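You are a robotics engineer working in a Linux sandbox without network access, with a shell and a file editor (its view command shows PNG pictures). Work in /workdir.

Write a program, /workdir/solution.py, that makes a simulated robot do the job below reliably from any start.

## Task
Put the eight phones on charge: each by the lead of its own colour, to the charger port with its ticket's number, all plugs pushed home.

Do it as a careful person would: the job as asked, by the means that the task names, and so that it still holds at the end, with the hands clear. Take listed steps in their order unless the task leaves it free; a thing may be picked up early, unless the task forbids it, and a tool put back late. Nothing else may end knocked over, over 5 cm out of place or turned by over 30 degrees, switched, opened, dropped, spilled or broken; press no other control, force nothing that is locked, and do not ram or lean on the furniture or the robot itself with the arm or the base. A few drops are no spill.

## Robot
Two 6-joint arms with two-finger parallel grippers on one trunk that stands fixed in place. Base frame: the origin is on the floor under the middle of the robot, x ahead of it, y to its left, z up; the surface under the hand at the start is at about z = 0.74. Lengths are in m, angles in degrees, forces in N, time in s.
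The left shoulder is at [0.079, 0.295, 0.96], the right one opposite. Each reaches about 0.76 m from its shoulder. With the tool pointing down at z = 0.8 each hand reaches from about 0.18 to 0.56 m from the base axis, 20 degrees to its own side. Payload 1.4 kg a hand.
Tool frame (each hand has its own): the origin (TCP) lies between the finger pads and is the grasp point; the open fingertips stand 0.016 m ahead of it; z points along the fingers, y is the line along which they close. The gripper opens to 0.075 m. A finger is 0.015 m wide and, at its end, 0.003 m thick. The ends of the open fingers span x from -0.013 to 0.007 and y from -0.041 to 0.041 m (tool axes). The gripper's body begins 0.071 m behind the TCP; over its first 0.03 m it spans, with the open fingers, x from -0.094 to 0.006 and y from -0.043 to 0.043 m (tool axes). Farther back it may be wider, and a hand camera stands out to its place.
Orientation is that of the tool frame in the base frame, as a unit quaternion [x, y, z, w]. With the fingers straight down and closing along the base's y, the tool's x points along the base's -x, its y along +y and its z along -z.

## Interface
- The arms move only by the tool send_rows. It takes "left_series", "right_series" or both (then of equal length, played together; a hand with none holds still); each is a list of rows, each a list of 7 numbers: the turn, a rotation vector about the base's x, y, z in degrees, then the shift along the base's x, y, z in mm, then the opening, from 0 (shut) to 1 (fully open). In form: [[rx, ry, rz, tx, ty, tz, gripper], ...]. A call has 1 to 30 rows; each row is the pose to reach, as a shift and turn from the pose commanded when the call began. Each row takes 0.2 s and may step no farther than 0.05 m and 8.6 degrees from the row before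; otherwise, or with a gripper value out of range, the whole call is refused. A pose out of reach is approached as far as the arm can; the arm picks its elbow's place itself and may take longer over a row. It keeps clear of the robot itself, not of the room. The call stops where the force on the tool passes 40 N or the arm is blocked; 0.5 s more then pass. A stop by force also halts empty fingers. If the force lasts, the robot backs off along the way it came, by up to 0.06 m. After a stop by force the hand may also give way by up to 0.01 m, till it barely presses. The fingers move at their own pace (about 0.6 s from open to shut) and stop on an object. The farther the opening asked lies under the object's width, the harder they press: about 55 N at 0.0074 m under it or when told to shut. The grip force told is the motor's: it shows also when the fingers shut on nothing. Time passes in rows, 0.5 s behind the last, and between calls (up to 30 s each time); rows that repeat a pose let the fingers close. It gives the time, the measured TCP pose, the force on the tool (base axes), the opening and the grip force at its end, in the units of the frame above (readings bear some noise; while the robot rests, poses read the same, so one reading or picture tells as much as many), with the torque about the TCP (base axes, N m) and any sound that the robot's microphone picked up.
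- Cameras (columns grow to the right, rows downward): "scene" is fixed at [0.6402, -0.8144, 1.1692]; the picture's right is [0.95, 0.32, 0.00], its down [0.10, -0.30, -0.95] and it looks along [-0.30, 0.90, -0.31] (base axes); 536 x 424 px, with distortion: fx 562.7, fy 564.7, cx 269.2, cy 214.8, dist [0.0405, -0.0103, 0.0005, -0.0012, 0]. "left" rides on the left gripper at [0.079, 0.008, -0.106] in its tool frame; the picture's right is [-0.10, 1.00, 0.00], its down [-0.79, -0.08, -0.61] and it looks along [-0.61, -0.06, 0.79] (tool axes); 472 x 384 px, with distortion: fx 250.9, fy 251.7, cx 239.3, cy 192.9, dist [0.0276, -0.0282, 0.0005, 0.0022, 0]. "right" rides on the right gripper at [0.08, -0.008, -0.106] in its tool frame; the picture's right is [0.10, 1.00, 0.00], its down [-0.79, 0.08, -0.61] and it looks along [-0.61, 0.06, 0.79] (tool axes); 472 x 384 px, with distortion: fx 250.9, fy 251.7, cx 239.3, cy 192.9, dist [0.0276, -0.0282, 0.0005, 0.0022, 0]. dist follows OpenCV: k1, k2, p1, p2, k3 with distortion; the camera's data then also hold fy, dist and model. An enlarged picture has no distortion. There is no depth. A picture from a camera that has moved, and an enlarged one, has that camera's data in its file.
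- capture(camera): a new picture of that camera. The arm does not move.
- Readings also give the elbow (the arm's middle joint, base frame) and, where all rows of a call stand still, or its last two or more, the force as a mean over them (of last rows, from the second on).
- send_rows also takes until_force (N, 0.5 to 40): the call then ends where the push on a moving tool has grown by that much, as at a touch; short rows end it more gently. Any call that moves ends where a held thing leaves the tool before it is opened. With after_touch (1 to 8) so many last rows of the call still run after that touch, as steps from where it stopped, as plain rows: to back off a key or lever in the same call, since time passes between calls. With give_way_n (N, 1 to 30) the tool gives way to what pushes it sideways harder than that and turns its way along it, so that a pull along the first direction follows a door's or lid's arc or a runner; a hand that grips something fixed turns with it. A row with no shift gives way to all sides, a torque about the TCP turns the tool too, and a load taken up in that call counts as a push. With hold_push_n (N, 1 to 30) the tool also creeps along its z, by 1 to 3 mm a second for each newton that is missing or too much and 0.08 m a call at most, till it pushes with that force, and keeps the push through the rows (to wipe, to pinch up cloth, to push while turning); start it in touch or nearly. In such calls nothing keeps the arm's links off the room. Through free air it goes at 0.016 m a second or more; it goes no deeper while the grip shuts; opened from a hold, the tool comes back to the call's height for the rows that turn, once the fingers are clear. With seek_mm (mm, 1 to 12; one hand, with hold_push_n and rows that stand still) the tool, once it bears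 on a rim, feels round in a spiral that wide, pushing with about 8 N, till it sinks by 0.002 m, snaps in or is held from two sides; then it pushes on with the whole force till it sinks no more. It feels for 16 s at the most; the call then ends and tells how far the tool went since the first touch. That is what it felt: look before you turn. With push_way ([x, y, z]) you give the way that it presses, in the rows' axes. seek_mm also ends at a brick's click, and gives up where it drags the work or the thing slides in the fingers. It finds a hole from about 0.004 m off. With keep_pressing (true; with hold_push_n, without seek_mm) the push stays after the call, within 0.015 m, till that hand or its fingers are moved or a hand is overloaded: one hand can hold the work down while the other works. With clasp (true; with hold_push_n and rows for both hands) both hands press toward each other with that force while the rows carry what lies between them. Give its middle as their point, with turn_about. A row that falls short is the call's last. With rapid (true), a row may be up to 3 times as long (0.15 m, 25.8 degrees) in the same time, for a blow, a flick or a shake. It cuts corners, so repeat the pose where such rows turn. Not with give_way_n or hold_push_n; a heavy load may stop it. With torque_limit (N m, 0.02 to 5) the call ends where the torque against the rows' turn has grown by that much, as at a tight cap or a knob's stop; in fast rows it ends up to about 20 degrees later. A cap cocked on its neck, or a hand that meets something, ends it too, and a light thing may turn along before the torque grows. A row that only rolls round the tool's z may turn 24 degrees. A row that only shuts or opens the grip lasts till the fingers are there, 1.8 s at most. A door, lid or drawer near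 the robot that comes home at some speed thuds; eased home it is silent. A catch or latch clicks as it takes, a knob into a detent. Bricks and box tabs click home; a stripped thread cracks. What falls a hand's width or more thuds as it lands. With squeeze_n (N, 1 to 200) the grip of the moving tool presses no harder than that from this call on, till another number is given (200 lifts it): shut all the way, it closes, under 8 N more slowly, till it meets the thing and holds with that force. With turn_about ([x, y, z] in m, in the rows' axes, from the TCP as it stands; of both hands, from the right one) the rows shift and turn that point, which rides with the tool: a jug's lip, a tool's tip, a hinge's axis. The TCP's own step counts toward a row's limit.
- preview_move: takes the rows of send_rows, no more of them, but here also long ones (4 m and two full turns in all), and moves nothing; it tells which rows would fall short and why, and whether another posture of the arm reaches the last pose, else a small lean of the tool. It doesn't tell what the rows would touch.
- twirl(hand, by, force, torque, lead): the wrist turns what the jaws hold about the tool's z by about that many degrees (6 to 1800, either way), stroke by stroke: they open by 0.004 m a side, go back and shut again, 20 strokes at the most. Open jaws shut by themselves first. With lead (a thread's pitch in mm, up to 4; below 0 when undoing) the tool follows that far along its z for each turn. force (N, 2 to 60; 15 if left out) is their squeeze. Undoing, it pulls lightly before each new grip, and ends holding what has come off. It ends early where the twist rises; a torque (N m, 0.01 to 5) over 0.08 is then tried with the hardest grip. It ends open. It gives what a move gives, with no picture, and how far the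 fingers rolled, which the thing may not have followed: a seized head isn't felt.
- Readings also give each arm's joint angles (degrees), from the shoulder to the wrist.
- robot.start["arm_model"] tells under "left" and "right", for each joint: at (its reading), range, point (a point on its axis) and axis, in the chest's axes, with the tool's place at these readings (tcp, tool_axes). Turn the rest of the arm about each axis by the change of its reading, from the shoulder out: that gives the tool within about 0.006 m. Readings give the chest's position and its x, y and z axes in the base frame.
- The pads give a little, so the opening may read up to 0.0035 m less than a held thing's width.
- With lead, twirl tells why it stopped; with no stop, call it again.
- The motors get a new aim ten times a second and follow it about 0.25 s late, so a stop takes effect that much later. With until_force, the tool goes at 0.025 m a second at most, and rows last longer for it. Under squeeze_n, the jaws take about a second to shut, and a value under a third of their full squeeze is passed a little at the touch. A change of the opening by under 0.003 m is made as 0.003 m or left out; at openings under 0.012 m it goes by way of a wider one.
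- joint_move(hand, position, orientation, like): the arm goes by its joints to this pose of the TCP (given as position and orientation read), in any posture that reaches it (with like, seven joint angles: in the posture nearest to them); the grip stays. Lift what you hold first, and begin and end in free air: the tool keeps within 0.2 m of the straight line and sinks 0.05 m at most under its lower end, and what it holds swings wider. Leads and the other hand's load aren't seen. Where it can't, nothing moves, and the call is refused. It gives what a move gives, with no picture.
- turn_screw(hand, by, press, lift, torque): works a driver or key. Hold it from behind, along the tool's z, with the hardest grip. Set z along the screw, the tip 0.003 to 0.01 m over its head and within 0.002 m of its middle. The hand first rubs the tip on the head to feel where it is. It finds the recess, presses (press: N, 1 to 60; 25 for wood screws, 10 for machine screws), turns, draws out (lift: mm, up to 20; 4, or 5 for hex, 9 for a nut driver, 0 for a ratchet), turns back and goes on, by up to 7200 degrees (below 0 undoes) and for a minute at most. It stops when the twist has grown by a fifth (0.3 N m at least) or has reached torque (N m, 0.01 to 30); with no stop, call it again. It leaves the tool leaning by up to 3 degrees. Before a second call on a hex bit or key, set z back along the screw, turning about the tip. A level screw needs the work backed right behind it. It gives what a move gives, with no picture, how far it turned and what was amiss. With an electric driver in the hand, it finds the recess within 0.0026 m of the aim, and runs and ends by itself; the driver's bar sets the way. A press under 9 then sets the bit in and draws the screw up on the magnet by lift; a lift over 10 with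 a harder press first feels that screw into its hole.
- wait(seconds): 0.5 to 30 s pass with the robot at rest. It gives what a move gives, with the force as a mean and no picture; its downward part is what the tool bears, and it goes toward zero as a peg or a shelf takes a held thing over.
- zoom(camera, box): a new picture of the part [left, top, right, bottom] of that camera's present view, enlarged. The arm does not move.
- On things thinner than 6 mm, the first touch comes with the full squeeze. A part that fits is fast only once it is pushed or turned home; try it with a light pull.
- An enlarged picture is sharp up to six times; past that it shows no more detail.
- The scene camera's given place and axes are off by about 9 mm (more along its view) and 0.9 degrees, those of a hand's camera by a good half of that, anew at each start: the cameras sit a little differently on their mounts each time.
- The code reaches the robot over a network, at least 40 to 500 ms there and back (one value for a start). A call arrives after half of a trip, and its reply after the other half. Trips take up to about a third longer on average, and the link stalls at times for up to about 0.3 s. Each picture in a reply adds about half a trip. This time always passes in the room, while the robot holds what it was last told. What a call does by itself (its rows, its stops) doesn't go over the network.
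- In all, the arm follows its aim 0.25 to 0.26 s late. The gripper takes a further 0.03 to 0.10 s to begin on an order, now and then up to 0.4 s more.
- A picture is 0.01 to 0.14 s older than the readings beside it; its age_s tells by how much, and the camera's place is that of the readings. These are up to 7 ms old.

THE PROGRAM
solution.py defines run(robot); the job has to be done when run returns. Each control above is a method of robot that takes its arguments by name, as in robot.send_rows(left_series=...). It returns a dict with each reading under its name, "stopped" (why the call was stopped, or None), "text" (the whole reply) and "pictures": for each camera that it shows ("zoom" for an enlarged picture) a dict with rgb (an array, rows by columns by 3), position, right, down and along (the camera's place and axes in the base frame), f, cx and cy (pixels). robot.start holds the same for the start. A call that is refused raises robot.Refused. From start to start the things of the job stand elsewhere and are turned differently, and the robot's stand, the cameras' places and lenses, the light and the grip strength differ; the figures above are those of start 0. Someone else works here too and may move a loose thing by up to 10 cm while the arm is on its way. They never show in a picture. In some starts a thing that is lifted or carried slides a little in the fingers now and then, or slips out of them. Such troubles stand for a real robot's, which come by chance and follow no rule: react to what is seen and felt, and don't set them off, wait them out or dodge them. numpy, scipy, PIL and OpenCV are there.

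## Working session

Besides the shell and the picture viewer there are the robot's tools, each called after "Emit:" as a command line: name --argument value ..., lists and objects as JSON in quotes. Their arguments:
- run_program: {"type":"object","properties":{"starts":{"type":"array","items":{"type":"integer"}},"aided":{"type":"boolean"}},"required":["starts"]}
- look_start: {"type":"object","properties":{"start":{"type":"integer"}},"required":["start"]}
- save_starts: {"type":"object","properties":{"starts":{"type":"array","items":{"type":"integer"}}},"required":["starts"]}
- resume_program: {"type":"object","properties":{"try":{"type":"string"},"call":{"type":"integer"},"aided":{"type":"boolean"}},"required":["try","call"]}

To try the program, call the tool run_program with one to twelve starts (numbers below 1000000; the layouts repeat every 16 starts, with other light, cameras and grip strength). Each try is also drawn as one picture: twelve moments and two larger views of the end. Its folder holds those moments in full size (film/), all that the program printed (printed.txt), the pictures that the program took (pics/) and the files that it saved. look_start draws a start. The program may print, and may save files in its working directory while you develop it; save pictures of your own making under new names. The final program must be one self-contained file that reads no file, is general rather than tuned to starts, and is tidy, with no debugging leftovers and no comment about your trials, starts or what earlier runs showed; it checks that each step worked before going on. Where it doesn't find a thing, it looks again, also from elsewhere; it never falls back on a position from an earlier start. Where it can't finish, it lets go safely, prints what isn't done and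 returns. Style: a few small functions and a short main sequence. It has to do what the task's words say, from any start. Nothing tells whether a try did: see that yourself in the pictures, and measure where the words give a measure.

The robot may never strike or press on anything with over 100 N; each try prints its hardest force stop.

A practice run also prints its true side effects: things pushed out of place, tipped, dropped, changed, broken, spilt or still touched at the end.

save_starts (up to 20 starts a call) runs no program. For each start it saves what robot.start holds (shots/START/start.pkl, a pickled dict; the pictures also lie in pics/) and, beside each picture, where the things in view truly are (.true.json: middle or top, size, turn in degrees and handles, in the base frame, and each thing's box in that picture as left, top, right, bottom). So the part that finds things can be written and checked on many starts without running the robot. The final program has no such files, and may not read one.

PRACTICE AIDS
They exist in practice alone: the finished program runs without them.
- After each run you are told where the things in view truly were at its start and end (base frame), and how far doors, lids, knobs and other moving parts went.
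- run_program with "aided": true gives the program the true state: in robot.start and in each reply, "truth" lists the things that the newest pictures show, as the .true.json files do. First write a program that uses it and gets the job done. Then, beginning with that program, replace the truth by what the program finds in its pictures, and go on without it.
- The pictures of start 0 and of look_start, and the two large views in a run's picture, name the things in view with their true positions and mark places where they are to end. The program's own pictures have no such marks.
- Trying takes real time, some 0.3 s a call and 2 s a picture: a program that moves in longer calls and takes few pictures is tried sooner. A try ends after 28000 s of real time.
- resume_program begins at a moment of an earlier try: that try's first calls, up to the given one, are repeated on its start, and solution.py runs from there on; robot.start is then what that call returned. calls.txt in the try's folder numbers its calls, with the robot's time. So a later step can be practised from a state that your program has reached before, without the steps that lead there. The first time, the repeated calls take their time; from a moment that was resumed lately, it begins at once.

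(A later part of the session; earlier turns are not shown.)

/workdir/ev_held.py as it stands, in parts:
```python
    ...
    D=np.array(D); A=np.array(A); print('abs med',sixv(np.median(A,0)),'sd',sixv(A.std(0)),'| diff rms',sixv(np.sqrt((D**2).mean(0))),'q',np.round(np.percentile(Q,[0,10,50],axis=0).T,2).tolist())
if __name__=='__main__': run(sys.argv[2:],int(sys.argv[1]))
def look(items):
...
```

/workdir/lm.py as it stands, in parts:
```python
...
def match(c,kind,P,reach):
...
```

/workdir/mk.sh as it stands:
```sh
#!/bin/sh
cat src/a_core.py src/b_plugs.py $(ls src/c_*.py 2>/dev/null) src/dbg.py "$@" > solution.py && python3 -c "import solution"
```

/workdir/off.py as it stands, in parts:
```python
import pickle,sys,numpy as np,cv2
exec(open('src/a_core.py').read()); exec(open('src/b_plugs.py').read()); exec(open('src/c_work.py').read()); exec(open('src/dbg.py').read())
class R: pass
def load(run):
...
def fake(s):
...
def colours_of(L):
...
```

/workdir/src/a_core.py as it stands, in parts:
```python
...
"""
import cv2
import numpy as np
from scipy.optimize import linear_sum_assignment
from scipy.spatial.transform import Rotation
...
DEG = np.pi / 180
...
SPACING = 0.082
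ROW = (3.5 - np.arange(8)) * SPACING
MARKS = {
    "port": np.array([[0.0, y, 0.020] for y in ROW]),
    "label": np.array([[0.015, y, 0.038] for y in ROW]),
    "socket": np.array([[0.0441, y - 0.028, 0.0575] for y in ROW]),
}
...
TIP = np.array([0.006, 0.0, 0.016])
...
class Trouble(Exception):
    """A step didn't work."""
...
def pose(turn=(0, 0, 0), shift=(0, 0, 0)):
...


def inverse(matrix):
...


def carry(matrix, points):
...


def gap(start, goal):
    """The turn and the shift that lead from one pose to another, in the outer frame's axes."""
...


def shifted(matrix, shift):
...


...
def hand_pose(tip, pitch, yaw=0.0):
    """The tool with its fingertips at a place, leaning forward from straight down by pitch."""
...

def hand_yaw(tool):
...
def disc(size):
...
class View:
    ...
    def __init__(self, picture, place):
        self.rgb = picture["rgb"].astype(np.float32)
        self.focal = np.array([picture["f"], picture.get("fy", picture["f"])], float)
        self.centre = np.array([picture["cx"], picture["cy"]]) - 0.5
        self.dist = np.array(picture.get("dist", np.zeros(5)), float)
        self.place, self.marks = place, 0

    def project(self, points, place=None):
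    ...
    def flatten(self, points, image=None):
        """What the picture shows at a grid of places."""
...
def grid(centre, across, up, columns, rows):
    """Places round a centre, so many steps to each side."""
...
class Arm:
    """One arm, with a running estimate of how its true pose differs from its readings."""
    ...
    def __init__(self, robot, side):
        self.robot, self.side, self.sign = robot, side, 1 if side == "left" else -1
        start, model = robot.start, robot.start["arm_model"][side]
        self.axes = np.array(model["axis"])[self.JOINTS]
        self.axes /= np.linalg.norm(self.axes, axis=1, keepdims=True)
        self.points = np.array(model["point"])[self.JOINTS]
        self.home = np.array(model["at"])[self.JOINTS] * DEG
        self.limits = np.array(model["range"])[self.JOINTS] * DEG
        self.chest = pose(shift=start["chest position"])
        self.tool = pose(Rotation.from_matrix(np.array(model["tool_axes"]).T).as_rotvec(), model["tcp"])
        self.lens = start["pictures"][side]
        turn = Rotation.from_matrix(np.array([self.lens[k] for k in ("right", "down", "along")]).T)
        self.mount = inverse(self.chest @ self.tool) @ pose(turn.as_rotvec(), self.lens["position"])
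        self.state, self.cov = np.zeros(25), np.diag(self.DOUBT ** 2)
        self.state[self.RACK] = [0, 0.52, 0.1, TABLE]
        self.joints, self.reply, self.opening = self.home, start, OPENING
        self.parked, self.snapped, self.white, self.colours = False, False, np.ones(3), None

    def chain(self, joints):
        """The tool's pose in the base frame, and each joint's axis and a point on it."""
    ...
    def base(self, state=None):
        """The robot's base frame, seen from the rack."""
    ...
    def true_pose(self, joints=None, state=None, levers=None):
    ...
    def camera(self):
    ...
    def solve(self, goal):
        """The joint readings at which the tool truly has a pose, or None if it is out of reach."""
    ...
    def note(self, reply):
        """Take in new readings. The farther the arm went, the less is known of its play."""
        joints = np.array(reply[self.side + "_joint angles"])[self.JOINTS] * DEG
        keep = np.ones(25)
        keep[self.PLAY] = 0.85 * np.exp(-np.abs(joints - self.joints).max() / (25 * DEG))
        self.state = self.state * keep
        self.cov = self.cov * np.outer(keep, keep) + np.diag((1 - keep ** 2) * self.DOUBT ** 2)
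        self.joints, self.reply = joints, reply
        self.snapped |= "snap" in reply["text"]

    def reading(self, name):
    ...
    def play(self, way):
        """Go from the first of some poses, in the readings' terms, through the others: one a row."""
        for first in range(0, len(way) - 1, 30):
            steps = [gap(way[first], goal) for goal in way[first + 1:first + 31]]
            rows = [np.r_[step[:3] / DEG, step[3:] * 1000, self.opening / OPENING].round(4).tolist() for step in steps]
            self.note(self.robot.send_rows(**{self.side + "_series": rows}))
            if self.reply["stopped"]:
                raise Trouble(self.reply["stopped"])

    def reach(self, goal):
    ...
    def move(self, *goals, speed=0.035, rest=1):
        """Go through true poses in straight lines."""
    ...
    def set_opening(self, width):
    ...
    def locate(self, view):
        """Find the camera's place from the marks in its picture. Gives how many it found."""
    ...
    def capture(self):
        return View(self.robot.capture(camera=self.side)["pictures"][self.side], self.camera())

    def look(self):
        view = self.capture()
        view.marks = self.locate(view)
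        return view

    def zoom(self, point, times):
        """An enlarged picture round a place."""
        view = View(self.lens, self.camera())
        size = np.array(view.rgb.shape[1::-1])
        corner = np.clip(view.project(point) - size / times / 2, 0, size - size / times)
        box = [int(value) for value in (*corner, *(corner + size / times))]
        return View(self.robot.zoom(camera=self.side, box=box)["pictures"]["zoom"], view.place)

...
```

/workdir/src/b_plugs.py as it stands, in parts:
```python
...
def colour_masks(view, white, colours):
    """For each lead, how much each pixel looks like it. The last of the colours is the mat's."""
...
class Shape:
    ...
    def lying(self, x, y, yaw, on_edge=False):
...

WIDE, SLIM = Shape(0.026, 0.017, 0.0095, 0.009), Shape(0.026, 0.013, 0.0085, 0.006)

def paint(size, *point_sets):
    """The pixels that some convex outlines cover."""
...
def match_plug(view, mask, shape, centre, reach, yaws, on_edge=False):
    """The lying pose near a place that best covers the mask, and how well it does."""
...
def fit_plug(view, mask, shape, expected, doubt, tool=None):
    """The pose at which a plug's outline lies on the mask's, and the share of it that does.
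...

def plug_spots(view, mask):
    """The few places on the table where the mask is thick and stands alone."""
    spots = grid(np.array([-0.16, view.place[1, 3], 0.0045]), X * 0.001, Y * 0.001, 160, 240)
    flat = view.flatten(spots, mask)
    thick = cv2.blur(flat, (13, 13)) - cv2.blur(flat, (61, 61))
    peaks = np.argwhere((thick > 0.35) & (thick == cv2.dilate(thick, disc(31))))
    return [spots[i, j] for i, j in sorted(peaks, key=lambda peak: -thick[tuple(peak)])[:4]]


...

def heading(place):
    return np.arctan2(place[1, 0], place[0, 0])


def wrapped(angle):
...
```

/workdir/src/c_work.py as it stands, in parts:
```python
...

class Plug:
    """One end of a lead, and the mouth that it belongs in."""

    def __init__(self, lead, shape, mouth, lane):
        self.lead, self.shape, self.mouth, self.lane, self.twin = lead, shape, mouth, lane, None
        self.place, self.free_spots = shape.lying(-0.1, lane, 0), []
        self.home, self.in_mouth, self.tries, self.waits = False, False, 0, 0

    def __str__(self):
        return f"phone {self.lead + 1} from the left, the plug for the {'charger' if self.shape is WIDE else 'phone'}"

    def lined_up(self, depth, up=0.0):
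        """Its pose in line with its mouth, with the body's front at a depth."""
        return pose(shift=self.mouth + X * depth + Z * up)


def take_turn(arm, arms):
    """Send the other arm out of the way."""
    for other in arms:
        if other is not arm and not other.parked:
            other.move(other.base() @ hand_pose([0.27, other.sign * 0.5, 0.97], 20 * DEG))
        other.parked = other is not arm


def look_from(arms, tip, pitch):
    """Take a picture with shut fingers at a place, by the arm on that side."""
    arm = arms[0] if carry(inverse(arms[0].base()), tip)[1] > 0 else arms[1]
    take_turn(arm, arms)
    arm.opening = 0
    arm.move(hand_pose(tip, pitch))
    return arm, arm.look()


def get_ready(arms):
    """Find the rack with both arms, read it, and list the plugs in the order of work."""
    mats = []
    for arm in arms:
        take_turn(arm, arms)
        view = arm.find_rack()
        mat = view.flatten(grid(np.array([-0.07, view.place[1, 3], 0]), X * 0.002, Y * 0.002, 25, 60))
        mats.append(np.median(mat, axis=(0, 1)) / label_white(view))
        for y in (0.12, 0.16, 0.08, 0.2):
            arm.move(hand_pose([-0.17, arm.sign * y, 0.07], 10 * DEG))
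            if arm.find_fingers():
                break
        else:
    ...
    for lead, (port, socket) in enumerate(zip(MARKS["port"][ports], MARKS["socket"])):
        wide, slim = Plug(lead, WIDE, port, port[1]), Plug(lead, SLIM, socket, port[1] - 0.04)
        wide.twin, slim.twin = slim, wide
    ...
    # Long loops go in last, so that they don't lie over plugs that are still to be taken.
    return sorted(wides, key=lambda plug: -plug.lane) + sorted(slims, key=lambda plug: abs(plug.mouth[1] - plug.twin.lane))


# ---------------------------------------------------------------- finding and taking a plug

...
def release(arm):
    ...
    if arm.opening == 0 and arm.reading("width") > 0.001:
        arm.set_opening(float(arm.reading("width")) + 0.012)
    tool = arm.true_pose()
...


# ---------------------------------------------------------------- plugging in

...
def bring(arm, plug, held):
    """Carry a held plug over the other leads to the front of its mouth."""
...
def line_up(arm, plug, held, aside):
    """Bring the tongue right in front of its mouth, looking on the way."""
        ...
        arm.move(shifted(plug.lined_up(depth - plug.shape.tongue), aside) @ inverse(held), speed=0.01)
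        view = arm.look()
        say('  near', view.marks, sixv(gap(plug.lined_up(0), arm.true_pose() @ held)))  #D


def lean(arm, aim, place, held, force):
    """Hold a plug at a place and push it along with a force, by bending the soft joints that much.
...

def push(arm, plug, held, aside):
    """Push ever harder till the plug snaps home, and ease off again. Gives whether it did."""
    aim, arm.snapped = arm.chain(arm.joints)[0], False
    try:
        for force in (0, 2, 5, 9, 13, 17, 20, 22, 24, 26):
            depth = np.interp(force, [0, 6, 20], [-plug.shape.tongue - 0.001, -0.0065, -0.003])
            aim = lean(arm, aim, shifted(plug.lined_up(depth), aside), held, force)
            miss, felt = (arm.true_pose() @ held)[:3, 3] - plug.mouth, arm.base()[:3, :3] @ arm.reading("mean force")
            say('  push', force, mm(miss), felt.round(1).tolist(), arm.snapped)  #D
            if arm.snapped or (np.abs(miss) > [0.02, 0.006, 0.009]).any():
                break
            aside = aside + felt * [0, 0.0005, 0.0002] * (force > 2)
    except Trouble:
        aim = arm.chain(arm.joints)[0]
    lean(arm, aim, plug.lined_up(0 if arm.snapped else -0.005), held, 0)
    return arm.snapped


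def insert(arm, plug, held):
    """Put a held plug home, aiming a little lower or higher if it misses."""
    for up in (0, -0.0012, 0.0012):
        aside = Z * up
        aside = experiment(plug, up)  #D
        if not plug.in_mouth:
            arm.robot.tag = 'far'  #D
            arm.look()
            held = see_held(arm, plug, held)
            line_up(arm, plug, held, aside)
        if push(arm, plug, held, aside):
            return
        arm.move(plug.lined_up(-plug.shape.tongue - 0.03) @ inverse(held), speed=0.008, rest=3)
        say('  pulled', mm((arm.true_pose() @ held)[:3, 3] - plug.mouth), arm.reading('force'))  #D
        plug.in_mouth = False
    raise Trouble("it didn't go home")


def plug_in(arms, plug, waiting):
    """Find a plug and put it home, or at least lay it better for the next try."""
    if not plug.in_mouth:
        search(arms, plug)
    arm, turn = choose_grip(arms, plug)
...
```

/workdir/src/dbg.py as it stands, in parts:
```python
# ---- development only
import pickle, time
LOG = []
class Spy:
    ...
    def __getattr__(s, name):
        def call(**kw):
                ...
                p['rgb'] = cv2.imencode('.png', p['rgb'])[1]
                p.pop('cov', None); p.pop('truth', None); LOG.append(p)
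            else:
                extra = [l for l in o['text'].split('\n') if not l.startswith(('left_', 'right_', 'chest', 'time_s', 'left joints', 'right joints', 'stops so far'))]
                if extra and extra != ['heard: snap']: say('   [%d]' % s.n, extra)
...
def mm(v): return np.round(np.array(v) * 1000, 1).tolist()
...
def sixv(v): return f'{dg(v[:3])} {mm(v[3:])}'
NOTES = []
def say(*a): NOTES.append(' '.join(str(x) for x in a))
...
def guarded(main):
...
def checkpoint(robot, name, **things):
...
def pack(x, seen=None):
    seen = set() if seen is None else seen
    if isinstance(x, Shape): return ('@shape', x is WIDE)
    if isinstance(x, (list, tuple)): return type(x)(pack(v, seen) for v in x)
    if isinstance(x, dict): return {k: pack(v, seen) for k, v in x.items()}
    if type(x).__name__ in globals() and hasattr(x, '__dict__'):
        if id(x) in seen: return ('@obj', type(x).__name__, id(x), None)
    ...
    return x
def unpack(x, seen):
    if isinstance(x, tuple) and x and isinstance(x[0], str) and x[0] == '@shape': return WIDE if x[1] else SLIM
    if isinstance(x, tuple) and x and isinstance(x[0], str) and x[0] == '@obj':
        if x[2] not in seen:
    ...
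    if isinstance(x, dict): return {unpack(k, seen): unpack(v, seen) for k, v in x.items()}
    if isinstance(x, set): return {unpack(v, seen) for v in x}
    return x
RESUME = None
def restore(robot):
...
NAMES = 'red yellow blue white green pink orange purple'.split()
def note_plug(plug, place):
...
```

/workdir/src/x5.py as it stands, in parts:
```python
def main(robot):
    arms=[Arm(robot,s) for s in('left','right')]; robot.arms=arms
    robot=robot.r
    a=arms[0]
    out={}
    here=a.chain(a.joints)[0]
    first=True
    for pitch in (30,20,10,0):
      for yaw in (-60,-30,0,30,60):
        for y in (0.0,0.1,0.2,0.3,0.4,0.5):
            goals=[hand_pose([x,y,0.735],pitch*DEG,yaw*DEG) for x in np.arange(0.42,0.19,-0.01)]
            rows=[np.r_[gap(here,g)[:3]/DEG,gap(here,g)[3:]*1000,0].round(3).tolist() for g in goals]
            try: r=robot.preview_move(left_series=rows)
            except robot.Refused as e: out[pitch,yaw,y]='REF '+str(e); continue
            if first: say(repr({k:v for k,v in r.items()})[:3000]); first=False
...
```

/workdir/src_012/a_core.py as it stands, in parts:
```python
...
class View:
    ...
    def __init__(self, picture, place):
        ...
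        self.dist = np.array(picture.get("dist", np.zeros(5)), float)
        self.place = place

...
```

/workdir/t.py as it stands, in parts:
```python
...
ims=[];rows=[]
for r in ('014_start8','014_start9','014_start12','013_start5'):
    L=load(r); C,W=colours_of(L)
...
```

View /workdir/v/a.png

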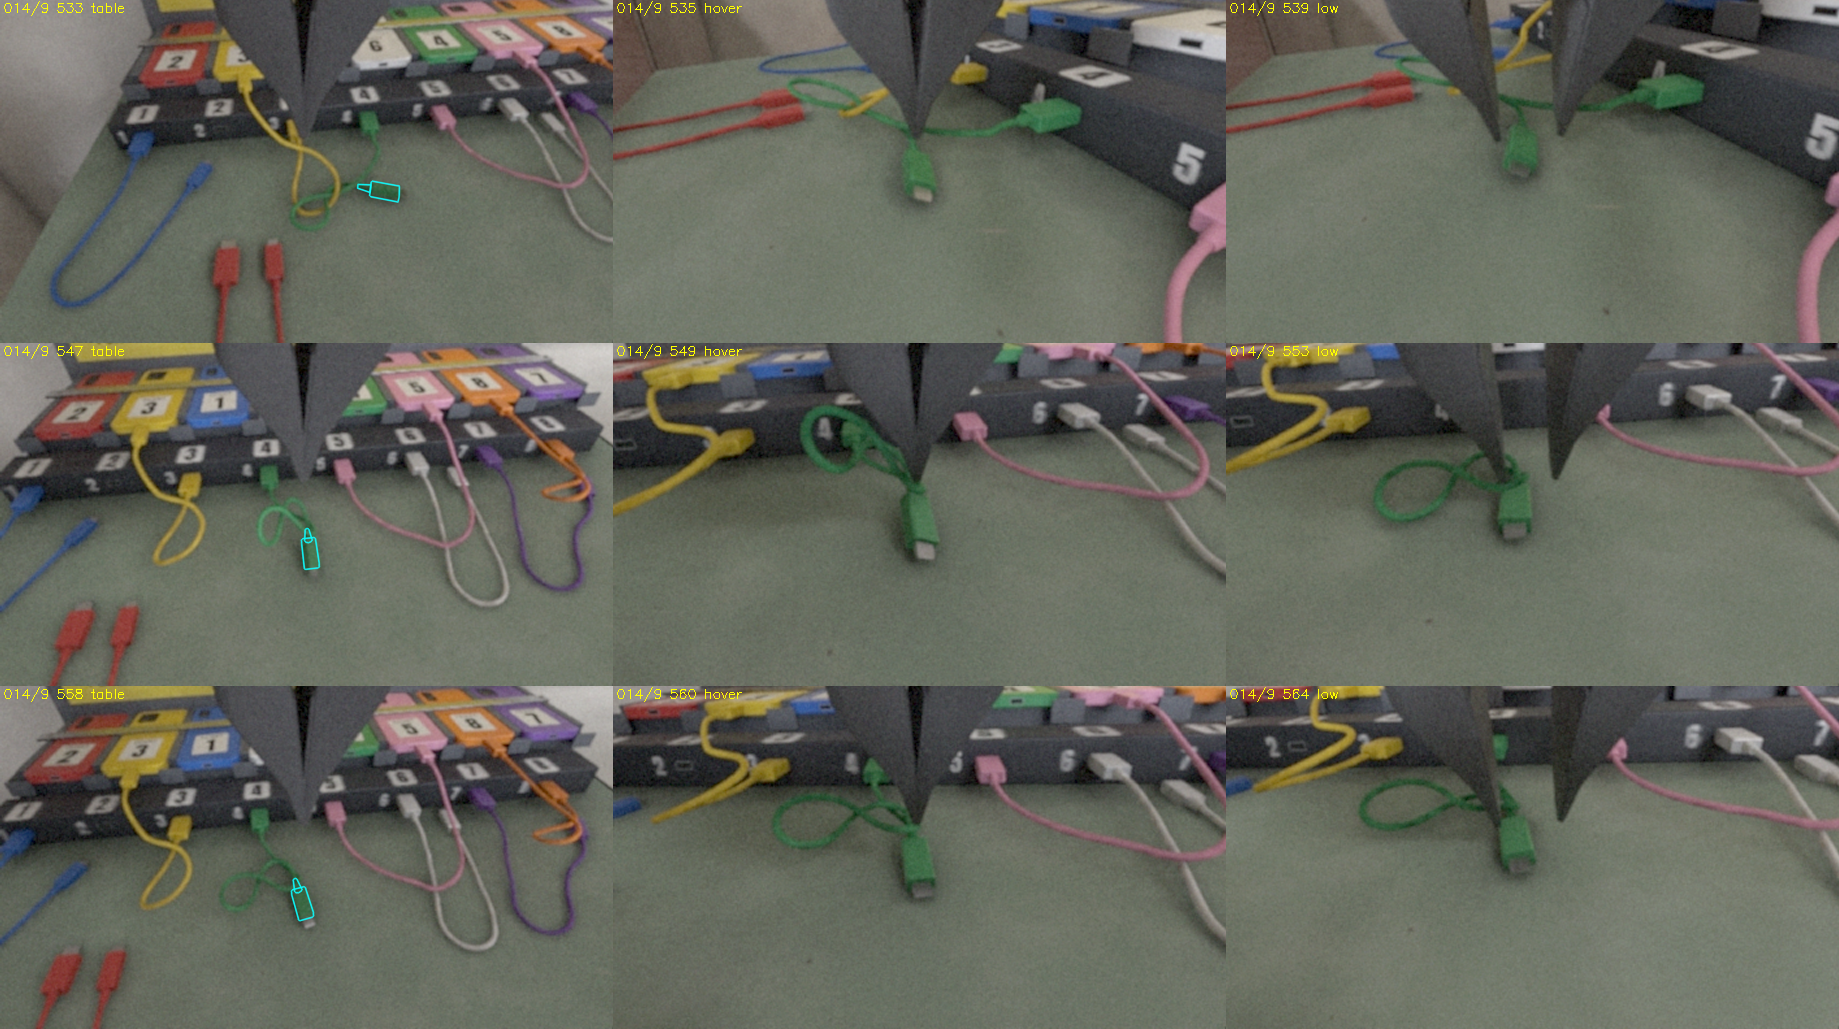

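```bash
cd /workdir && rm -rf src_014 && cp -r src src_014 && python3 - <<'E'
import re
p='src/a_core.py'; s=open(p).read()
s=s.replace('''import cv2
import numpy as np
''','''from collections import namedtuple
from itertools import cycle

import cv2
import numpy as np
''')
s=s.replace("self.place, self.marks = place, 0","self.place = place")
s=s.replace('''        self.parked, self.snapped, self.white, self.colours = False, False, np.ones(3), None
''','''        self.parked, self.heard, self.white, self.colours = False, set(), np.ones(3), None

    def call(self, control, **arguments):
        try:
            reply = getattr(self.robot, control)(**arguments)
        except self.robot.Refused as refusal:
            raise Trouble(str(refusal))
        self.heard |= {sound for sound in ("snap", "pop") if sound in reply["text"]}
        return reply
''')
s=s.replace('''        self.snapped |= "snap" in reply["text"]
''','')
s=s.replace('self.note(self.robot.send_rows(**{self.side + "_series": rows}))','self.note(self.call("send_rows", **{self.side + "_series": rows}))')
s=s.replace('self.robot.capture(camera=self.side)','self.call("capture", camera=self.side)')
s=s.replace('self.robot.zoom(camera=self.side, box=box)','self.call("zoom", camera=self.side, box=box)')
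s=s.replace('view.marks = self.locate(view)','self.locate(view)')
open(p,'w').write(s)

p='src/b_plugs.py'; s=open(p).read()
i=s.index('def plug_spots'); j=s.index('def heading')
s=s[:i]+'''def best_match(view, mask, shape, centre, yaws):
    return max((match_plug(view, mask, shape, centre, 0.014, yaws, on_edge) for on_edge in (False, True)),
               key=lambda match: match[0])


def plug_spots(view, mask):
    """The few places on the table where the mask is thick and stands alone."""
    spots = grid(np.array([-0.16, view.place[1, 3], 0.0045]), X * 0.001, Y * 0.001, 160, 240)
    flat = view.flatten(spots, mask)
    flat -= cv2.dilate(cv2.erode(flat, disc(29)), disc(45)).clip(0, flat)
    thick = cv2.blur(flat, (13, 13)) - cv2.blur(flat, (61, 61))
    peaks = np.argwhere((thick > 0.25) & (thick == cv2.dilate(thick, disc(31))))
    return [spots[i, j] for i, j in sorted(peaks, key=lambda peak: -thick[tuple(peak)])[:5]]


def likely_plugs(view, mask, shape, rival):
    """Scores and poses of what may be a lying plug and looks no more like a rival kind, the best first."""
    found = []
    for spot in plug_spots(view, mask):
        own, other = [best_match(view, mask, kind, spot, ALL_ROUND) for kind in (shape, rival)]
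        if own[0] >= max(other[0], 0.38) and view.holds(view.project(carry(own[1], shape.body)), 15).all():
            found.append(own)
    return sorted(found, key=lambda match: -match[0])


def bridged(cord):
    """Where a cord passes, seen or hidden: it runs on in a line to both sides. Pixels are millimetres."""
    passing = np.zeros_like(cord)
    for angle in ALL_ROUND[:18]:
        for half_gap in (4, 7, 11, 15):
            steps = np.outer([-1, 1], half_gap + np.array([0, 3, 6])).ravel()
            kernel = np.zeros((45, 45), np.uint8)
            kernel[tuple(22 + np.int32(np.round(np.outer([np.sin(angle), np.cos(angle)], steps))))] = 1
            passing |= cv2.erode(cord, kernel, borderValue=0)
    return passing


'''+s[j:]
s=s.replace('''WIDE, SLIM = Shape''','''ALL_ROUND = np.arange(0, 360, 10) * DEG
WIDE, SLIM = Shape''')
open(p,'w').write(s)

p='src/c_work.py'; s=open(p).read()
head=s[:s.index('# ---------------------------------------------------------------- finding and taking')]
head=head[:head.index('class Plug:')]+'''class Plug:
    """One end of a lead, and the mouth that it belongs in. Its lane is the line of the lead's port."""

    AIMS = np.array([[0, 0, 0], [0, 0, 0], [0, 0, -1], [0, 0, 0], [0, 0, 1], [0, 1, 0], [0, 0, 0], [0, -1, 0], [0, 0, -1]])

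    def __init__(self, lead, shape, mouth, lane):
        self.lead, self.shape, self.mouth, self.lane, self.twin = lead, shape, mouth, lane, None
        self.place, self.home, self.in_mouth = shape.lying(-0.1, lane - 0.02, 0), False, False
        self.spots = grid(np.array([-0.11, lane, 0.002]), X * 0.002, Y * 0.002, 45, 110)
        self.clutter = np.zeros(self.spots.shape[:2])
        self.tries, self.bend, self.waited_for, self.aims = 0, 0.0, [], cycle(self.AIMS * 0.0012)

    def __str__(self):
        return f"the {'charger' if self.shape is WIDE else 'phone'} end of the lead for phone {self.lead + 1} from the left"

    def lined_up(self, depth, up=0.0):
        """Its pose in line with its mouth, with the body's front at a depth."""
        return pose(shift=self.mouth + X * depth + Z * up)

    def middle(self, place):
        return carry(place, -X * self.shape.length / 2)


'''+head[head.index('def take_turn'):]
head=head.replace("Plug(lead, SLIM, socket, port[1] - 0.04)","Plug(lead, SLIM, socket, port[1])").replace("abs(plug.mouth[1] - plug.twin.lane)","abs(plug.mouth[1] - plug.lane)")
body='''# ---------------------------------------------------------------- finding a plug

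# Where the fingertips are held to look over the table: x, the way aside from the plug, and their lean.
OUTLOOKS = [(-0.168, 0, 15), (-0.21, 0, 0), (-0.168, 0.1, 15), (-0.168, -0.1, 15), (-0.08, 0, 10),
            (-0.2, 0.22, 5), (-0.2, -0.22, 5)]


class Covered(Trouble):
    """The lead of another plug lies on top."""


def overlap(view, masks, upper, lower):
    """Over how many square millimetres the loose part of one plug's lead hides another's."""
    spots = grid(np.array([-0.11, lower.lane, 0.002]), X * 0.001, Y * 0.001, 100, 200)
    top, below = [cv2.morphologyEx(np.uint8(view.flatten(spots, masks[plug.lead]) > 0.5), cv2.MORPH_OPEN, np.ones((2, 2)))
                  for plug in (upper, lower)]
    fixed = upper.twin.home & (spots[..., 0] > -0.09) & (np.abs(spots[..., 1] - upper.lane) < 0.015)
    return int((top * bridged(below))[~fixed].sum())


def check_on_top(view, masks, plug, waiting):
    """Lifting a lead would drag along any that lies on it, so that one has to go first."""
    for other in waiting:
        if abs(other.lane - plug.lane) < 0.2 and other not in plug.waited_for and plug not in other.waited_for:
            if overlap(view, masks, other, plug) > overlap(view, masks, plug, other) + 8:
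                plug.waited_for.append(other)
                raise Covered(other)


def note_clutter(view, masks, plug):
    """Note how full the table is round a plug, leaving out what would move with it."""
    layers = np.array([view.flatten(plug.spots, mask) for mask in masks])
    layers[plug.lead] *= np.linalg.norm(plug.spots - carry(plug.place, -X * 0.04), axis=2) > 0.06
    plug.clutter = cv2.blur(np.maximum(layers.max(0), 0.1 * ~view.holds(view.project(plug.spots))), (31, 21))


def see_closely(arm, plug, near, yaws):
    """A loose plug's pose from an enlarged picture, the share of its outline seen, and how crowded it lies."""
    shape, middle = plug.shape, plug.middle(near)
    view = arm.zoom(middle, min(np.linalg.norm(arm.camera()[:3, 3] - middle) / 0.046, 5))
    masks = colour_masks(view, arm.white, arm.colours)
    eye = view.place[:3, 3]
    _, start = best_match(view, masks[plug.lead], shape, eye + (middle - eye) * (eye[2] - 0.0045) / (eye[2] - middle[2]), yaws)
    place, share = fit_plug(view, masks[plug.lead], shape, start, np.r_[DEG, DEG, DEG, 0.0003, 0.0003, 0.0003]
                            + np.r_[np.abs(start[2, :3]) * 10 * DEG, (1 - np.abs(start[2, :3])) * 0.004])
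    if share < 0.85:
        propped, fuller = fit_plug(view, masks[plug.lead], shape, place, np.r_[[12 * DEG] * 3, 0.01, 0.006, 0.008])
        if fuller > max(share + 0.08, 0.6) and plug.middle(propped)[2] > 0.003:
            place, share = propped, fuller
    beside = [carry(place, grid(np.array([-0.017, side * (shape.width / 2 + 0.006), -0.002]), X * 0.0005, Y * 0.0005, 16, 8))
              for side in (-1, 1)]
    note_plug(plug, place); say('  see', arm.robot.tag, round(share, 2), sixv(gap(np.eye(4), place)), 'moved', mm(plug.middle(place) - middle))  #D
    return place, share, max(view.flatten(spots, masks.sum(0)).mean() for spots in beside) > 0.1


def search(arms, plug, waiting):
    """Look over the table for a plug, first where it is thought to lie. Doubtful finds are enlarged."""
    guess, best = plug.place[1, 3], 0.0
    for x, aside, pitch in OUTLOOKS:
        arms[0].robot.tag = 'table'  #D
        arm, view = look_from(arms, [x, np.clip(guess + aside, -0.33, 0.33), 0.16], pitch * DEG)
        masks = colour_masks(view, arm.white, arm.colours)
        if best == 0:
            check_on_top(view, masks, plug, waiting)
        mask, rival = masks[plug.lead], plug.twin.shape
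        if plug.twin.home:
            seated = paint(mask.shape, view.project(carry(plug.twin.place, rival.body)))
            mask, rival = mask * (1 - cv2.dilate(seated, disc(5))), plug.shape
        for score, place in likely_plugs(view, mask, plug.shape, rival)[:3]:
            note_plug(plug, place); say(' search', round(float(score), 2), sixv(gap(np.eye(4), place))); arm.robot.tag = 'check'  #D
            if score < 0.8 or plug.tries:
                place, score, _ = see_closely(arm, plug, place, ALL_ROUND)
            if score > best:
                best, plug.place = score, place
                note_clutter(view, masks, plug)
            if best > 0.6:
                return
    if best < 0.4:
        plug.place = plug.shape.lying(-0.1, plug.lane, 0)
        raise Trouble("it wasn't found")


def see_held(arm, plug, held):
    """Find how a plug sits in the hand, and check that it still sits well."""
    tool = arm.true_pose()
    view = arm.zoom(carry(tool @ held, -X * 0.008), 5)
    mask = colour_masks(view, arm.white, arm.colours)[plug.lead]
    doubt = np.r_[DEG, 5 * DEG, 0.7 * DEG, 0.003, 0.0005, 0.0015]
    place, share = fit_plug(view, mask, plug.shape, tool @ held, doubt, tool)
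    if share < 0.7:
        starts = [tool @ held @ pose(shift=X * slide) for slide in (-0.006, 0.006)] + [place]
        place, share = max((fit_plug(view, mask, plug.shape, start, doubt, tool) for start in starts), key=lambda fit: fit[1])
    note_plug(plug, place); say('  held', round(share, 2), sixv(gap(tool @ held, place)), 'tip', mm(carry(inverse(place) @ tool, TIP)))  #D
    if share < 0.45 or arm.reading("width") < 0.008 or not -0.028 < carry(inverse(place) @ tool, TIP)[0] < -0.0125:
        raise Trouble("it sits badly in the fingers")
    return inverse(tool) @ place


def see_seated(view, mask, plug):
    """Note whether a plug is home, or sits loose in its mouth, or isn't there."""
    starts = [plug.lined_up(-0.001), plug.lined_up(-0.005)] + [plug.lined_up(-0.002) @ pose(Z * yaw * DEG) for yaw in (-12, 12)]
    fits = [fit_plug(view, mask, plug.shape, start, np.r_[DEG, DEG, 4 * DEG, 0.003, 0.001, 0.0002]) for start in starts]
    place, share = max(fits, key=lambda fit: fit[1] + 0.1 * (fit is fits[0]))
    there = mask[paint(mask.shape, view.project(carry(place, plug.shape.body))) > 0].mean() > 0.55
    plug.home = there and place[0, 3] - plug.mouth[0] > -0.0016 and abs(heading(place)) < 4 * DEG
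    plug.in_mouth = there and not plug.home
    note_plug(plug, place); say(' inspect', NAMES[plug.lead], 'W' if plug.shape is WIDE else 's', round(share, 2), 'home' if plug.home else 'LOOSE' if there else 'MISSING', sixv(gap(plug.lined_up(0), place)))  #D
    if there:
        plug.place = place


def inspect(arms, plugs):
    """Look at the mouths of some plugs from above."""
    for slot in range(0, 8, 2):
        near = [plug for plug in plugs if abs(plug.mouth[1] - ROW[slot] + 0.055) < SPACING]
        if near:
            arms[0].robot.tag = 'inspect'  #D
            arm, _ = look_from(arms, [-0.035, ROW[slot] - 0.055, 0.13], 15 * DEG)
        for plug in near:
            view = arm.zoom(plug.middle(plug.lined_up(0)), 4.5)
            see_seated(view, colour_masks(view, arm.white, arm.colours)[plug.lead], plug)


# ---------------------------------------------------------------- taking and laying a plug

# A grip: how far the fingers lean forward, whether the hand is turned about, and how far behind the
# front of the plug's body they take it. Only the direct one serves for plugging in; the others are for
# drawing a plug out of a tight place by its cord, or for laying it where the direct one can take it.
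Grip = namedtuple("Grip", "pitch turn behind")
DIRECT = Grip(30 * DEG, 0.0, 0.019)
BY_CORD = [Grip(30 * DEG, 0.0, 0.042), Grip(30 * DEG, 0.0, 0.055)]
STEEP = [Grip(15 * DEG, 0.0, 0.018), Grip(0.0, 0.0, 0.017)]
BACKWARD = [Grip(pitch * DEG, np.pi, 0.008) for pitch in (0, 15, 30)]


def grip_pose(place, grip, height):
    """The hand over a plug, with its fingertips at a height."""
    return hand_pose(np.r_[carry(place, -X * grip.behind)[:2], height], grip.pitch, heading(place) + grip.turn)


def reaches(arm, place, grip):
    """Whether an arm can take or lay a plug there, with its camera off the rack and off the robot."""
    if grip.pitch > 20 * DEG and abs(wrapped(heading(place) + grip.turn)) > 105 * DEG:
        return False
    joints = arm.solve(grip_pose(place, grip, 0))
    return (joints is not None and (arm.chain(joints)[0] @ arm.mount)[0, 3] > 0.2
            and arm.solve(grip_pose(place, grip, 0.1)) is not None)


def opening_for(plug, grip, crowded):
    return 0.014 if grip in BY_CORD else plug.shape.width + (0.007 if crowded else 0.012)


def in_the_way(place, grip, opening, plugs):
    """How many points of the rack and of seated plugs lie where the open fingers would be."""
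    edges = [np.array([x, 0, z]) + np.outer(np.arange(-66, 67), Y * 0.005) for x, z in ((0, 0.038), (0.044, 0.064))]
    seated = [carry(plug.place, np.vstack([plug.shape.body, plug.shape.boot])) for plug in plugs if plug.home]
    ahead, aside, up = (TIP - carry(inverse(grip_pose(place, grip, 0.001)), np.vstack(edges + seated))).T
    front = np.interp(up, [0, 0.043, 0.065], [0.01, 0.043, 0.09])
    return np.sum((up > -0.002) & (ahead > -0.002) & (ahead < front) & (np.abs(aside) < opening / 2 + 0.005 + 0.12 * up))


def choose_grip(arms, plug, plugs):
    """The best arm and grip to take a plug as it lies."""
    side = carry(inverse(arms[0].base()), (plug.place[:3, 3] + plug.mouth) / 2)[1]
    arms = sorted(arms, key=lambda arm: (not reaches(arm, plug.lined_up(0.005), DIRECT), -arm.sign * side))
    grips = [DIRECT] if plug.in_mouth else [DIRECT] + BY_CORD * (plug.tries % 4 < 3) + STEEP + BACKWARD
    options = [(arm, grip) for grip in grips for arm in arms if reaches(arm, plug.place, grip)]
    if not options:
        raise Trouble("it lies out of reach")
    return min(options, key=lambda option: in_the_way(plug.place, option[1], opening_for(plug, option[1], True), plugs))


def grasp(arm, plug, grip, plugs):
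    """Shut the fingers on a plug, and give its pose in the hand.

    They come down shut and open just over it, so that cords in the air are kept out from between them."""
    def heights():
        return carry(plug.place, plug.shape.body)[:, 2]
    arm.opening, crowded = 0, True
    hover = plug.middle(plug.place)[2] + 0.016 + max(grip.behind, DIRECT.behind) / 2
    arm.move(grip_pose(plug.place, grip, 0.1), grip_pose(plug.place, grip, hover))
    arm.robot.tag = 'hover'  #D
    arm.look()
    yaws = heading(plug.place) + np.arange(-20, 21, 5) * DEG
    if not plug.in_mouth:
        place, share, crowded = see_closely(arm, plug, plug.place, yaws)
        if share < 0.38:
            raise Trouble("it has moved")
        plug.place = place
        crowded = crowded != (plug.tries % 3 == 2) or in_the_way(place, grip, opening_for(plug, grip, False), plugs) > 0
    arm.move(grip_pose(plug.place, grip, heights().max() + 0.004), speed=0.012)
    arm.set_opening(opening_for(plug, grip, crowded))
    arm.robot.tag = 'low'  #D
    arm.look()
    if not plug.in_mouth:
        place, share, _ = see_closely(arm, plug, plug.place, yaws)
        if share > 0.6 and gap(plug.place, place)[3:] @ gap(plug.place, place)[3:] > 0.002 ** 2:
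            plug.place = place
            arm.move(grip_pose(place, grip, heights().max() + 0.004), speed=0.008)
    high = crowded and grip not in BY_CORD and not plug.in_mouth
    low = grip_pose(plug.place, grip, max(heights().min(), 0) + (0.0035 if high else 0.0008))
    arm.move(low, speed=0.008, rest=2)
    say('  down', sixv(gap(low, arm.true_pose())), crowded)  #D
    arm.set_opening(0)
    say('  width', arm.reading("width"), arm.reading("grip_force"))  #D
    held = inverse(arm.true_pose()) @ plug.place
    return pose(Y * np.arctan2(-held[2, 0], held[0, 0]), held[:3, 3] * [1, 0, 1])


def holds(arm, width, within=0.0014):
    return abs(arm.reading("width") + 0.0013 - width) < within


def resting_places(arm, plug, grip):
    """Poses to lay a plug down in, and the turn to each: those first that are empty and strain its cord least."""
    spots, clutter = plug.spots[::5, 25:71:5].reshape(-1, 3), plug.clutter[::5, 25:71:5].ravel()
    ahead, options = carry(inverse(arm.base()), spots)[:, 0], []
    for yaw in [wrapped(heading(plug.place))] + list(np.arange(-90, 91, 15) * DEG) * (grip not in BY_CORD):
        bend = wrapped(yaw + grip.turn) - wrapped(heading(plug.place) + grip.turn)
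        arc = 0.1 * np.array([np.sinc(bend / np.pi) - 1, np.sin(bend / 2) * np.sinc(bend / np.pi / 2), 0])
        easy = carry(pose(Z * heading(plug.place), plug.place[:3, 3]), arc - X * 0.038) + carry(pose(Z * yaw), X * 0.025)
        cost = (clutter + np.linalg.norm((spots - easy)[:, :2], axis=1) + 0.03 * abs(yaw) + 0.02 * abs(bend)
                + 0.1 * (bend * plug.bend > 1) + (ahead - 0.13 * np.cos(yaw) < 0.225))
        options += [(cost[n], plug.shape.lying(*spots[n, :2], yaw) @ pose(shift=X * plug.shape.length / 2), bend)
                    for n in cost.argsort()[:8]]
    return [option[1:] for option in sorted(options, key=lambda option: option[0])]


def put_down(arm, arms, plug, grip, plugs):
    """Lay a held plug flat on a free spot from which it can be taken and plugged in."""
    fit = [other for other in arms if reaches(other, plug.lined_up(0.005), DIRECT)]
    for place, bend in resting_places(arm, plug, grip):
        if (not in_the_way(place, grip, 0.03, plugs) and reaches(arm, place, grip)
                and any(reaches(other, place, DIRECT) for other in fit)):
            break
    else:
        place, bend = plug.place, 0.0
    roll = 50 * DEG * (-1) ** plug.tries * (grip not in BY_CORD and holds(arm, plug.shape.height))
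    tool, low = arm.true_pose(), place @ pose(X * roll) @ inverse(place) @ grip_pose(place, grip, 0.002)
    tip = carry(tool, TIP)
    height = tip[2] + 0.003 if grip in BY_CORD else max(tip[2] + 0.01, 0.04)
    lifted, over = shifted(tool, Z * (height - tip[2])), grip_pose(place, grip, height)
    halfway = hand_pose((carry(lifted, TIP) + carry(over, TIP)) / 2, grip.pitch, (hand_yaw(tool) + hand_yaw(over)) / 2)
    say(' putdown', sixv(gap(np.eye(4), place)), round(roll / DEG))  #D
    arm.move(lifted, halfway, over, shifted(low, Z * abs(roll) * 0.008), speed=0.012, rest=2)
    plug.place, plug.bend = place, bend


def release(arm):
    """Open the fingers a little and draw them up and away."""
    arm.set_opening(arm.opening or float(arm.reading("width")) + 0.009)
    tool = arm.true_pose()
    above = hand_pose(np.r_[carry(tool, TIP)[:2], 0.1], np.arcsin(tool[2, 0].clip(-1, 0)) * -1, hand_yaw(tool))
    arm.move(shifted(tool, Z * 0.02), above, speed=0.02, rest=0)


'''
old=s[s.index('# ---------------------------------------------------------------- plugging in'):s.index('def push(')]
old=old.replace("        view = arm.look()\n        say('  near', view.marks,","        arm.look()\n        say('  near',")
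tail='''def push(arm, plug, held, aside):
    """Push ever harder till the plug snaps home, and ease off again. Gives whether it did."""
    aim = arm.chain(arm.joints)[0]
    arm.heard.discard("snap")
    try:
        for force in (0, 2, 5, 9, 13, 17, 20, 22, 24, 26):
            depth = np.interp(force, [0, 6, 20], [-plug.shape.tongue - 0.001, -0.0065, -0.003])
            if plug.in_mouth:
                depth = max(depth, plug.place[0, 3] - plug.mouth[0])
            aim = lean(arm, aim, shifted(plug.lined_up(depth), aside), held, force)
            miss, felt = (arm.true_pose() @ held)[:3, 3] - plug.mouth, arm.base()[:3, :3] @ arm.reading("mean force")
            say('  push', force, mm(miss), felt.round(1).tolist(), "snap" in arm.heard)  #D
            if "snap" in arm.heard or (np.abs(miss) > [0.02, 0.006, 0.009]).any():
                break
            aside = aside + felt * [0, 0.0005, 0.0002] * (force > 2)
    except Trouble:
        aim = arm.chain(arm.joints)[0]
    plug.in_mouth = True
    lean(arm, aim, plug.lined_up(0 if "snap" in arm.heard else -0.005), held, 0)
    return "snap" in arm.heard


def insert(arm, plug, held):
    """Put a held plug home. If it misses, draw back and try again, with the aim varied a little."""
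    for _ in range(3):
        aside = next(plug.aims) * (not plug.in_mouth)
        if not plug.in_mouth:
            arm.robot.tag = 'far'  #D
            arm.look()
            held = see_held(arm, plug, held)
            line_up(arm, plug, held, aside)
        if push(arm, plug, held, aside):
            plug.home, plug.in_mouth, plug.place = True, False, plug.lined_up(0)
            return
        arm.move(plug.lined_up(-plug.shape.tongue - 0.03) @ inverse(held), speed=0.008, rest=3)
        say('  pulled', mm((arm.true_pose() @ held)[:3, 3] - plug.mouth), arm.reading('force'))  #D
        plug.in_mouth = False
    raise Trouble("it didn't go home")


def plug_in(arms, plug, plugs, waiting):
    """Find a plug and put it home, or at least lay it better for the next try."""
    if plug.in_mouth and plug.tries:
        inspect(arms, [plug])
    if plug.home:
        return
    if not plug.in_mouth:
        search(arms, plug, waiting)
    arm, grip = choose_grip(arms, plug, plugs)
    say(' grip', arm.side, round(grip.pitch / DEG), round(grip.turn / DEG), grip.behind)  #D
    take_turn(arm, arms)
    try:
        held = grasp(arm, plug, grip, plugs)
        level = plug.in_mouth or abs(plug.place[2, 0]) < 0.2
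        if not (grip == DIRECT and level and holds(arm, plug.shape.width) and reaches(arm, plug.lined_up(0.005), grip)):
            raise Trouble("it has to be taken anew")
        arm.robot.tag = 'shut'  #D
        if not plug.in_mouth:
            held = see_held(arm, plug, held)
            bring(arm, plug, held)
        insert(arm, plug, held)
    except Trouble:
        body = holds(arm, plug.shape.width) or holds(arm, plug.shape.height)
        if arm.opening == 0 and not plug.in_mouth and (holds(arm, 0.005, 0.003) if grip in BY_CORD else body):
            put_down(arm, arms, plug, grip, plugs)
        raise
    finally:
        release(arm)


def work_through(arms, plugs, shape):
    """Plug in all of a kind, till one is heard to pop out. A lead that lies on top goes first,
    a plug that resists goes last."""
    queue = [plug for plug in plugs if plug.shape is shape and not plug.home and plug.tries < 16]
    while queue and not any("pop" in arm.heard for arm in arms):
        checkpoint(arms[0].robot, 'next', plugs=plugs)  #D
        plug = queue.pop(0)
        say('PLUG', NAMES[plug.lead], 'wide' if plug.shape is WIDE else 'slim', plug.tries, 't', arms[0].robot.t)  #D
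        try:
            plug_in(arms, plug, plugs, queue)
        except Covered as cover:
            say(' COVERED', NAMES[cover.args[0].lead])  #D
            queue.remove(cover.args[0])
            queue[:0] = [cover.args[0], plug]
        except Trouble:
            say(' TROUBLE', sys.exc_info()[1])  #D
            plug.tries += 1
            if plug.tries % 8:
                queue.insert(0 if plug.tries % 4 else len(queue), plug)


def charge_all(arms, plugs):
    """Do the charger's ends, then the phones', then look them over and redo any that aren't home."""
    for _ in range(8):
        work_through(arms, plugs, WIDE)
        overview(arms)  #D
        work_through(arms, plugs, SLIM)
        for arm in arms:
            arm.heard.clear()
        inspect(arms, plugs)
        if all(plug.home or plug.tries >= 16 for plug in plugs):
            return
'''
open(p,'w').write(head+body+old+tail)

p='src/dbg.py'; s=open(p).read()
s=s.replace('import pickle, time','import pickle, sys, time')
s=s.replace("p.pop('cov', None); p.pop('truth', None); LOG.append(p)","p.pop('cov', None); p.pop('truth', None); LOG.append(p)\n                if 'heard' in o['text']: say('   [%d] pic' % s.n, [l for l in o['text'].split('\\n') if 'heard' in l])")
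s+='''def overview(arms):
    arms[0].robot.tag = 'over'
    for y in (0.17, -0.17): look_from(arms, [-0.168, y, 0.18], 15 * DEG)
'''
s=s.replace("    if isinstance(x, Shape):","    if isinstance(x, cycle): return '@cycle'\n    if isinstance(x, Shape):")
s=s.replace("def unpack(x, seen):\n","def unpack(x, seen):\n    if isinstance(x, str) and x == '@cycle': return cycle(Plug.AIMS * 0.0012)\n")
s=s.replace("    if type(x).__name__ in globals()","    if isinstance(x, np.ndarray) and x.size > 5000: return x.astype(np.float16)\n    if type(x).__name__ in globals()")
s=s.replace("    if isinstance(x, set):","    if isinstance(x, np.ndarray) and x.dtype == np.float16: return x.astype(float)\n    if isinstance(x, set):")
open(p,'w').write(s)
open('src/x6.py','w').write('''def main(robot):
    if RESUME:
        S=restore(robot); arms,plugs=S['arms'],S['plugs']
    else:
        arms=[Arm(robot,s) for s in('left','right')]; robot.arms=arms
        plugs=get_ready(arms)
    LOG.append(dict(tag='colours',n=-1,colours=arms[0].colours,white={a.side:a.white for a in arms},side=None,rgb=cv2.imencode('.png',np.zeros((2,2,3),np.uint8))[1]))
    charge_all(arms,plugs)
    robot.tag='end'
    for y in (0.15,-0.15): look_from(arms,[-0.14,y,0.17],20*DEG)
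    take_turn(None,arms)
    print('not done:',[NAMES[p.lead]+('W' if p.shape is WIDE else 's') for p in plugs if not p.home],'tries',sum(p.tries for p in plugs))
run=guarded(main)
''')
E
./mk.sh src/x6.py; python3 -c "
from off import *
t=hand_pose([0,0,0],30*DEG,0.5); print(t[2,0], np.arcsin(t[2,0].clip(-1,0))/DEG)"
```

```text
-0.49999999999999994 -29.999999999999996
```

```bash
cd /workdir && python3 - <<'E'
p='src/c_work.py'; s=open(p).read()
s=s.replace('float(arm.reading("width")) + 0.009)','float(arm.reading("width")) + 0.012)')
s=s.replace("np.arcsin(tool[2, 0].clip(-1, 0)) * -1","np.arcsin(-tool[2, 0])")
s=s.replace("gap(plug.place, place)[3:] @ gap(plug.place, place)[3:] > 0.002 ** 2","np.linalg.norm(gap(plug.place, place)[3:]) > 0.002")
s=s.replace('''    arm.opening = 0
    arm.move(hand_pose(tip, pitch))
''','''    arm.opening = 0
    while arm.solve(hand_pose(tip, pitch)) is None and pitch < 40 * DEG:
        pitch += 5 * DEG
    arm.move(hand_pose(tip, pitch))
''')
open(p,'w').write(s)
E
./mk.sh src/x6.py; cat > mock.py <<'E'
from off import *
import time
L=load('014_start12'); C,W=colours_of(L)
class Rob:
    Refused=KeyError; tag=''; t=0; n=0
    def __init__(s): s.start=fake(12).start; s.arms=[]
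r=Rob(); arms=[Arm(r,x) for x in('left','right')]; r.arms=arms
for a in arms:
    p=[p for p in L if p['side']==a.side][-1]; a.state=p['state']; a.colours=C; a.white=W[a.side]
def move(self,*goals,speed=0,rest=0):
    for g in goals: self.joints=self.reach(g)
Arm.move=move; Arm.set_opening=lambda s,w:None
Arm.reading=lambda s,n: np.array(0.0117)
ports=[1,2,0,5,3,4,7,6]
wides=[Plug(l,WIDE,MARKS['port'][ports[l]],ROW[ports[l]]) for l in range(8)]; slims=[Plug(l,SLIM,MARKS['socket'][l],ROW[ports[l]]) for l in range(8)]
for w,s in zip(wides,slims): w.twin,s.twin=s,w; w.home=True; w.place=w.lined_up(0)
plugs=wides+slims
if __name__=='__main__':
  print(inverse(arms[0].base())[:3,3])
  for lead,x,y,yaw in [(2,-0.008,0.268,10),(2,-0.008,0.245,0),(2,-0.02,0.28,0),(0,-0.17,0.2,0),(0,-0.2,0.2,10),(1,-0.2,0.05,215),(1,-0.11,0.05,180),(1,-0.1,0.05,110),(1,-0.1,0.05,-115),(6,-0.1,-0.3,170),(6,-0.015,-0.36,-60),(3,-0.1,-0.1,130),(2,-0.1,0.3,-150),(2,-0.1,0.35,90),(4,-0.02,0.08,80)]:
    p=slims[lead]; p.place=SLIM.lying(x,y,yaw*DEG); t=time.time()
    try:
        arm,g=choose_grip(arms,p,plugs); NOTES.clear()
        if g!=DIRECT: arm.move(grip_pose(p.place,g,0.001)); put_down(arm,arms,p,g,plugs); release(arm)
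        print(NAMES[lead],x,y,yaw,arm.side,round(g.pitch/DEG),round(g.turn/DEG),g.behind,NOTES,round(time.time()-t,2))
    except Trouble as e: print(NAMES[lead],x,y,yaw,e)
    p.bend=0
  for rx in (0.45,0.53):
   for ry in (0.08,0.185):
    for a in arms: a.state[a.RACK][1:3]=rx,ry
    Arm.look=lambda s:None
    bad=[]
    for x,aside,pitch in OUTLOOKS+[(-0.035,0,15)]:
        for y in (-0.33,-0.2,-0.1,0,0.2,0.33):
            try: a,_=look_from(arms,[x,y,0.16 if x<-0.04 else 0.13],pitch*DEG); pp=round(np.arcsin(-a.true_pose()[2,0])/DEG)
            except Trouble: pp=None
            if pp!=pitch: bad.append((x,y,pitch,pp))
    print(rx,ry,bad)
E
python3 mock.py
```

```text
[0.51395254 0.09641742 0.73871443]
blue -0.008 0.268 10 left 30 0 0.042 [' putdown [0.0, 0.0, 10.0] [-47.2, 269.3, 4.2] 0'] 0.24
blue -0.008 0.245 0 left 30 0 0.019 [] 0.19
blue -0.02 0.28 0 left 30 0 0.042 [' putdown [0.0, 0.0, 0.0] [-47.0, 277.0, 4.2] 0'] 0.24
red -0.17 0.2 0 left 15 0 0.018 [' putdown [0.0, 0.0, 0.0] [-137.0, 195.0, 4.2] 0'] 0.26
red -0.2 0.2 10 left 0 0 0.017 [' putdown [0.0, 0.0, 0.0] [-137.0, 185.0, 4.2] 0'] 0.26
yellow -0.2 0.05 215 left 0 0 0.017 [' putdown [0.0, 0.0, -45.0] [-70.8, 13.8, 4.2] 0'] 0.19
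yellow -0.11 0.05 180 left 0 180 0.008 [' putdown [0.0, 0.0, 90.0] [-60.0, 166.0, 4.2] 0'] 0.23
yellow -0.1 0.05 110 left 0 180 0.008 [' putdown [0.0, 0.0, 75.0] [-56.6, 45.6, 4.2] 0'] 0.27
yellow -0.1 0.05 -115 left 15 0 0.018 [' putdown [0.0, 0.0, -90.0] [-60.0, 40.0, 4.2] 0'] 0.24
orange -0.1 -0.3 170 right 0 180 0.008 [' putdown [0.0, 0.0, -90.0] [-60.0, -420.0, 4.2] 0'] 0.29
orange -0.015 -0.36 -60 right 30 0 0.019 [] 0.22
white -0.1 -0.1 130 right 15 0 0.018 [' putdown [0.0, 0.0, 60.0] [-53.5, -61.7, 4.2] 0'] 0.66
blue -0.1 0.3 -150 left 0 180 0.008 [' putdown [0.0, 0.0, 90.0] [-60.0, 450.0, 4.2] 0'] 0.29
blue -0.1 0.35 90 left 30 0 0.019 [] 0.24
green -0.02 0.08 80 left 15 0 0.018 [' putdown [0.0, 0.0, 80.0] [-57.7, 83.8, 4.2] 0'] 0.32
0.45 0.08 []
0.45 0.185 []
0.53 0.08 []
0.53 0.185 [(-0.035, -0.2, 15, 20)]
```

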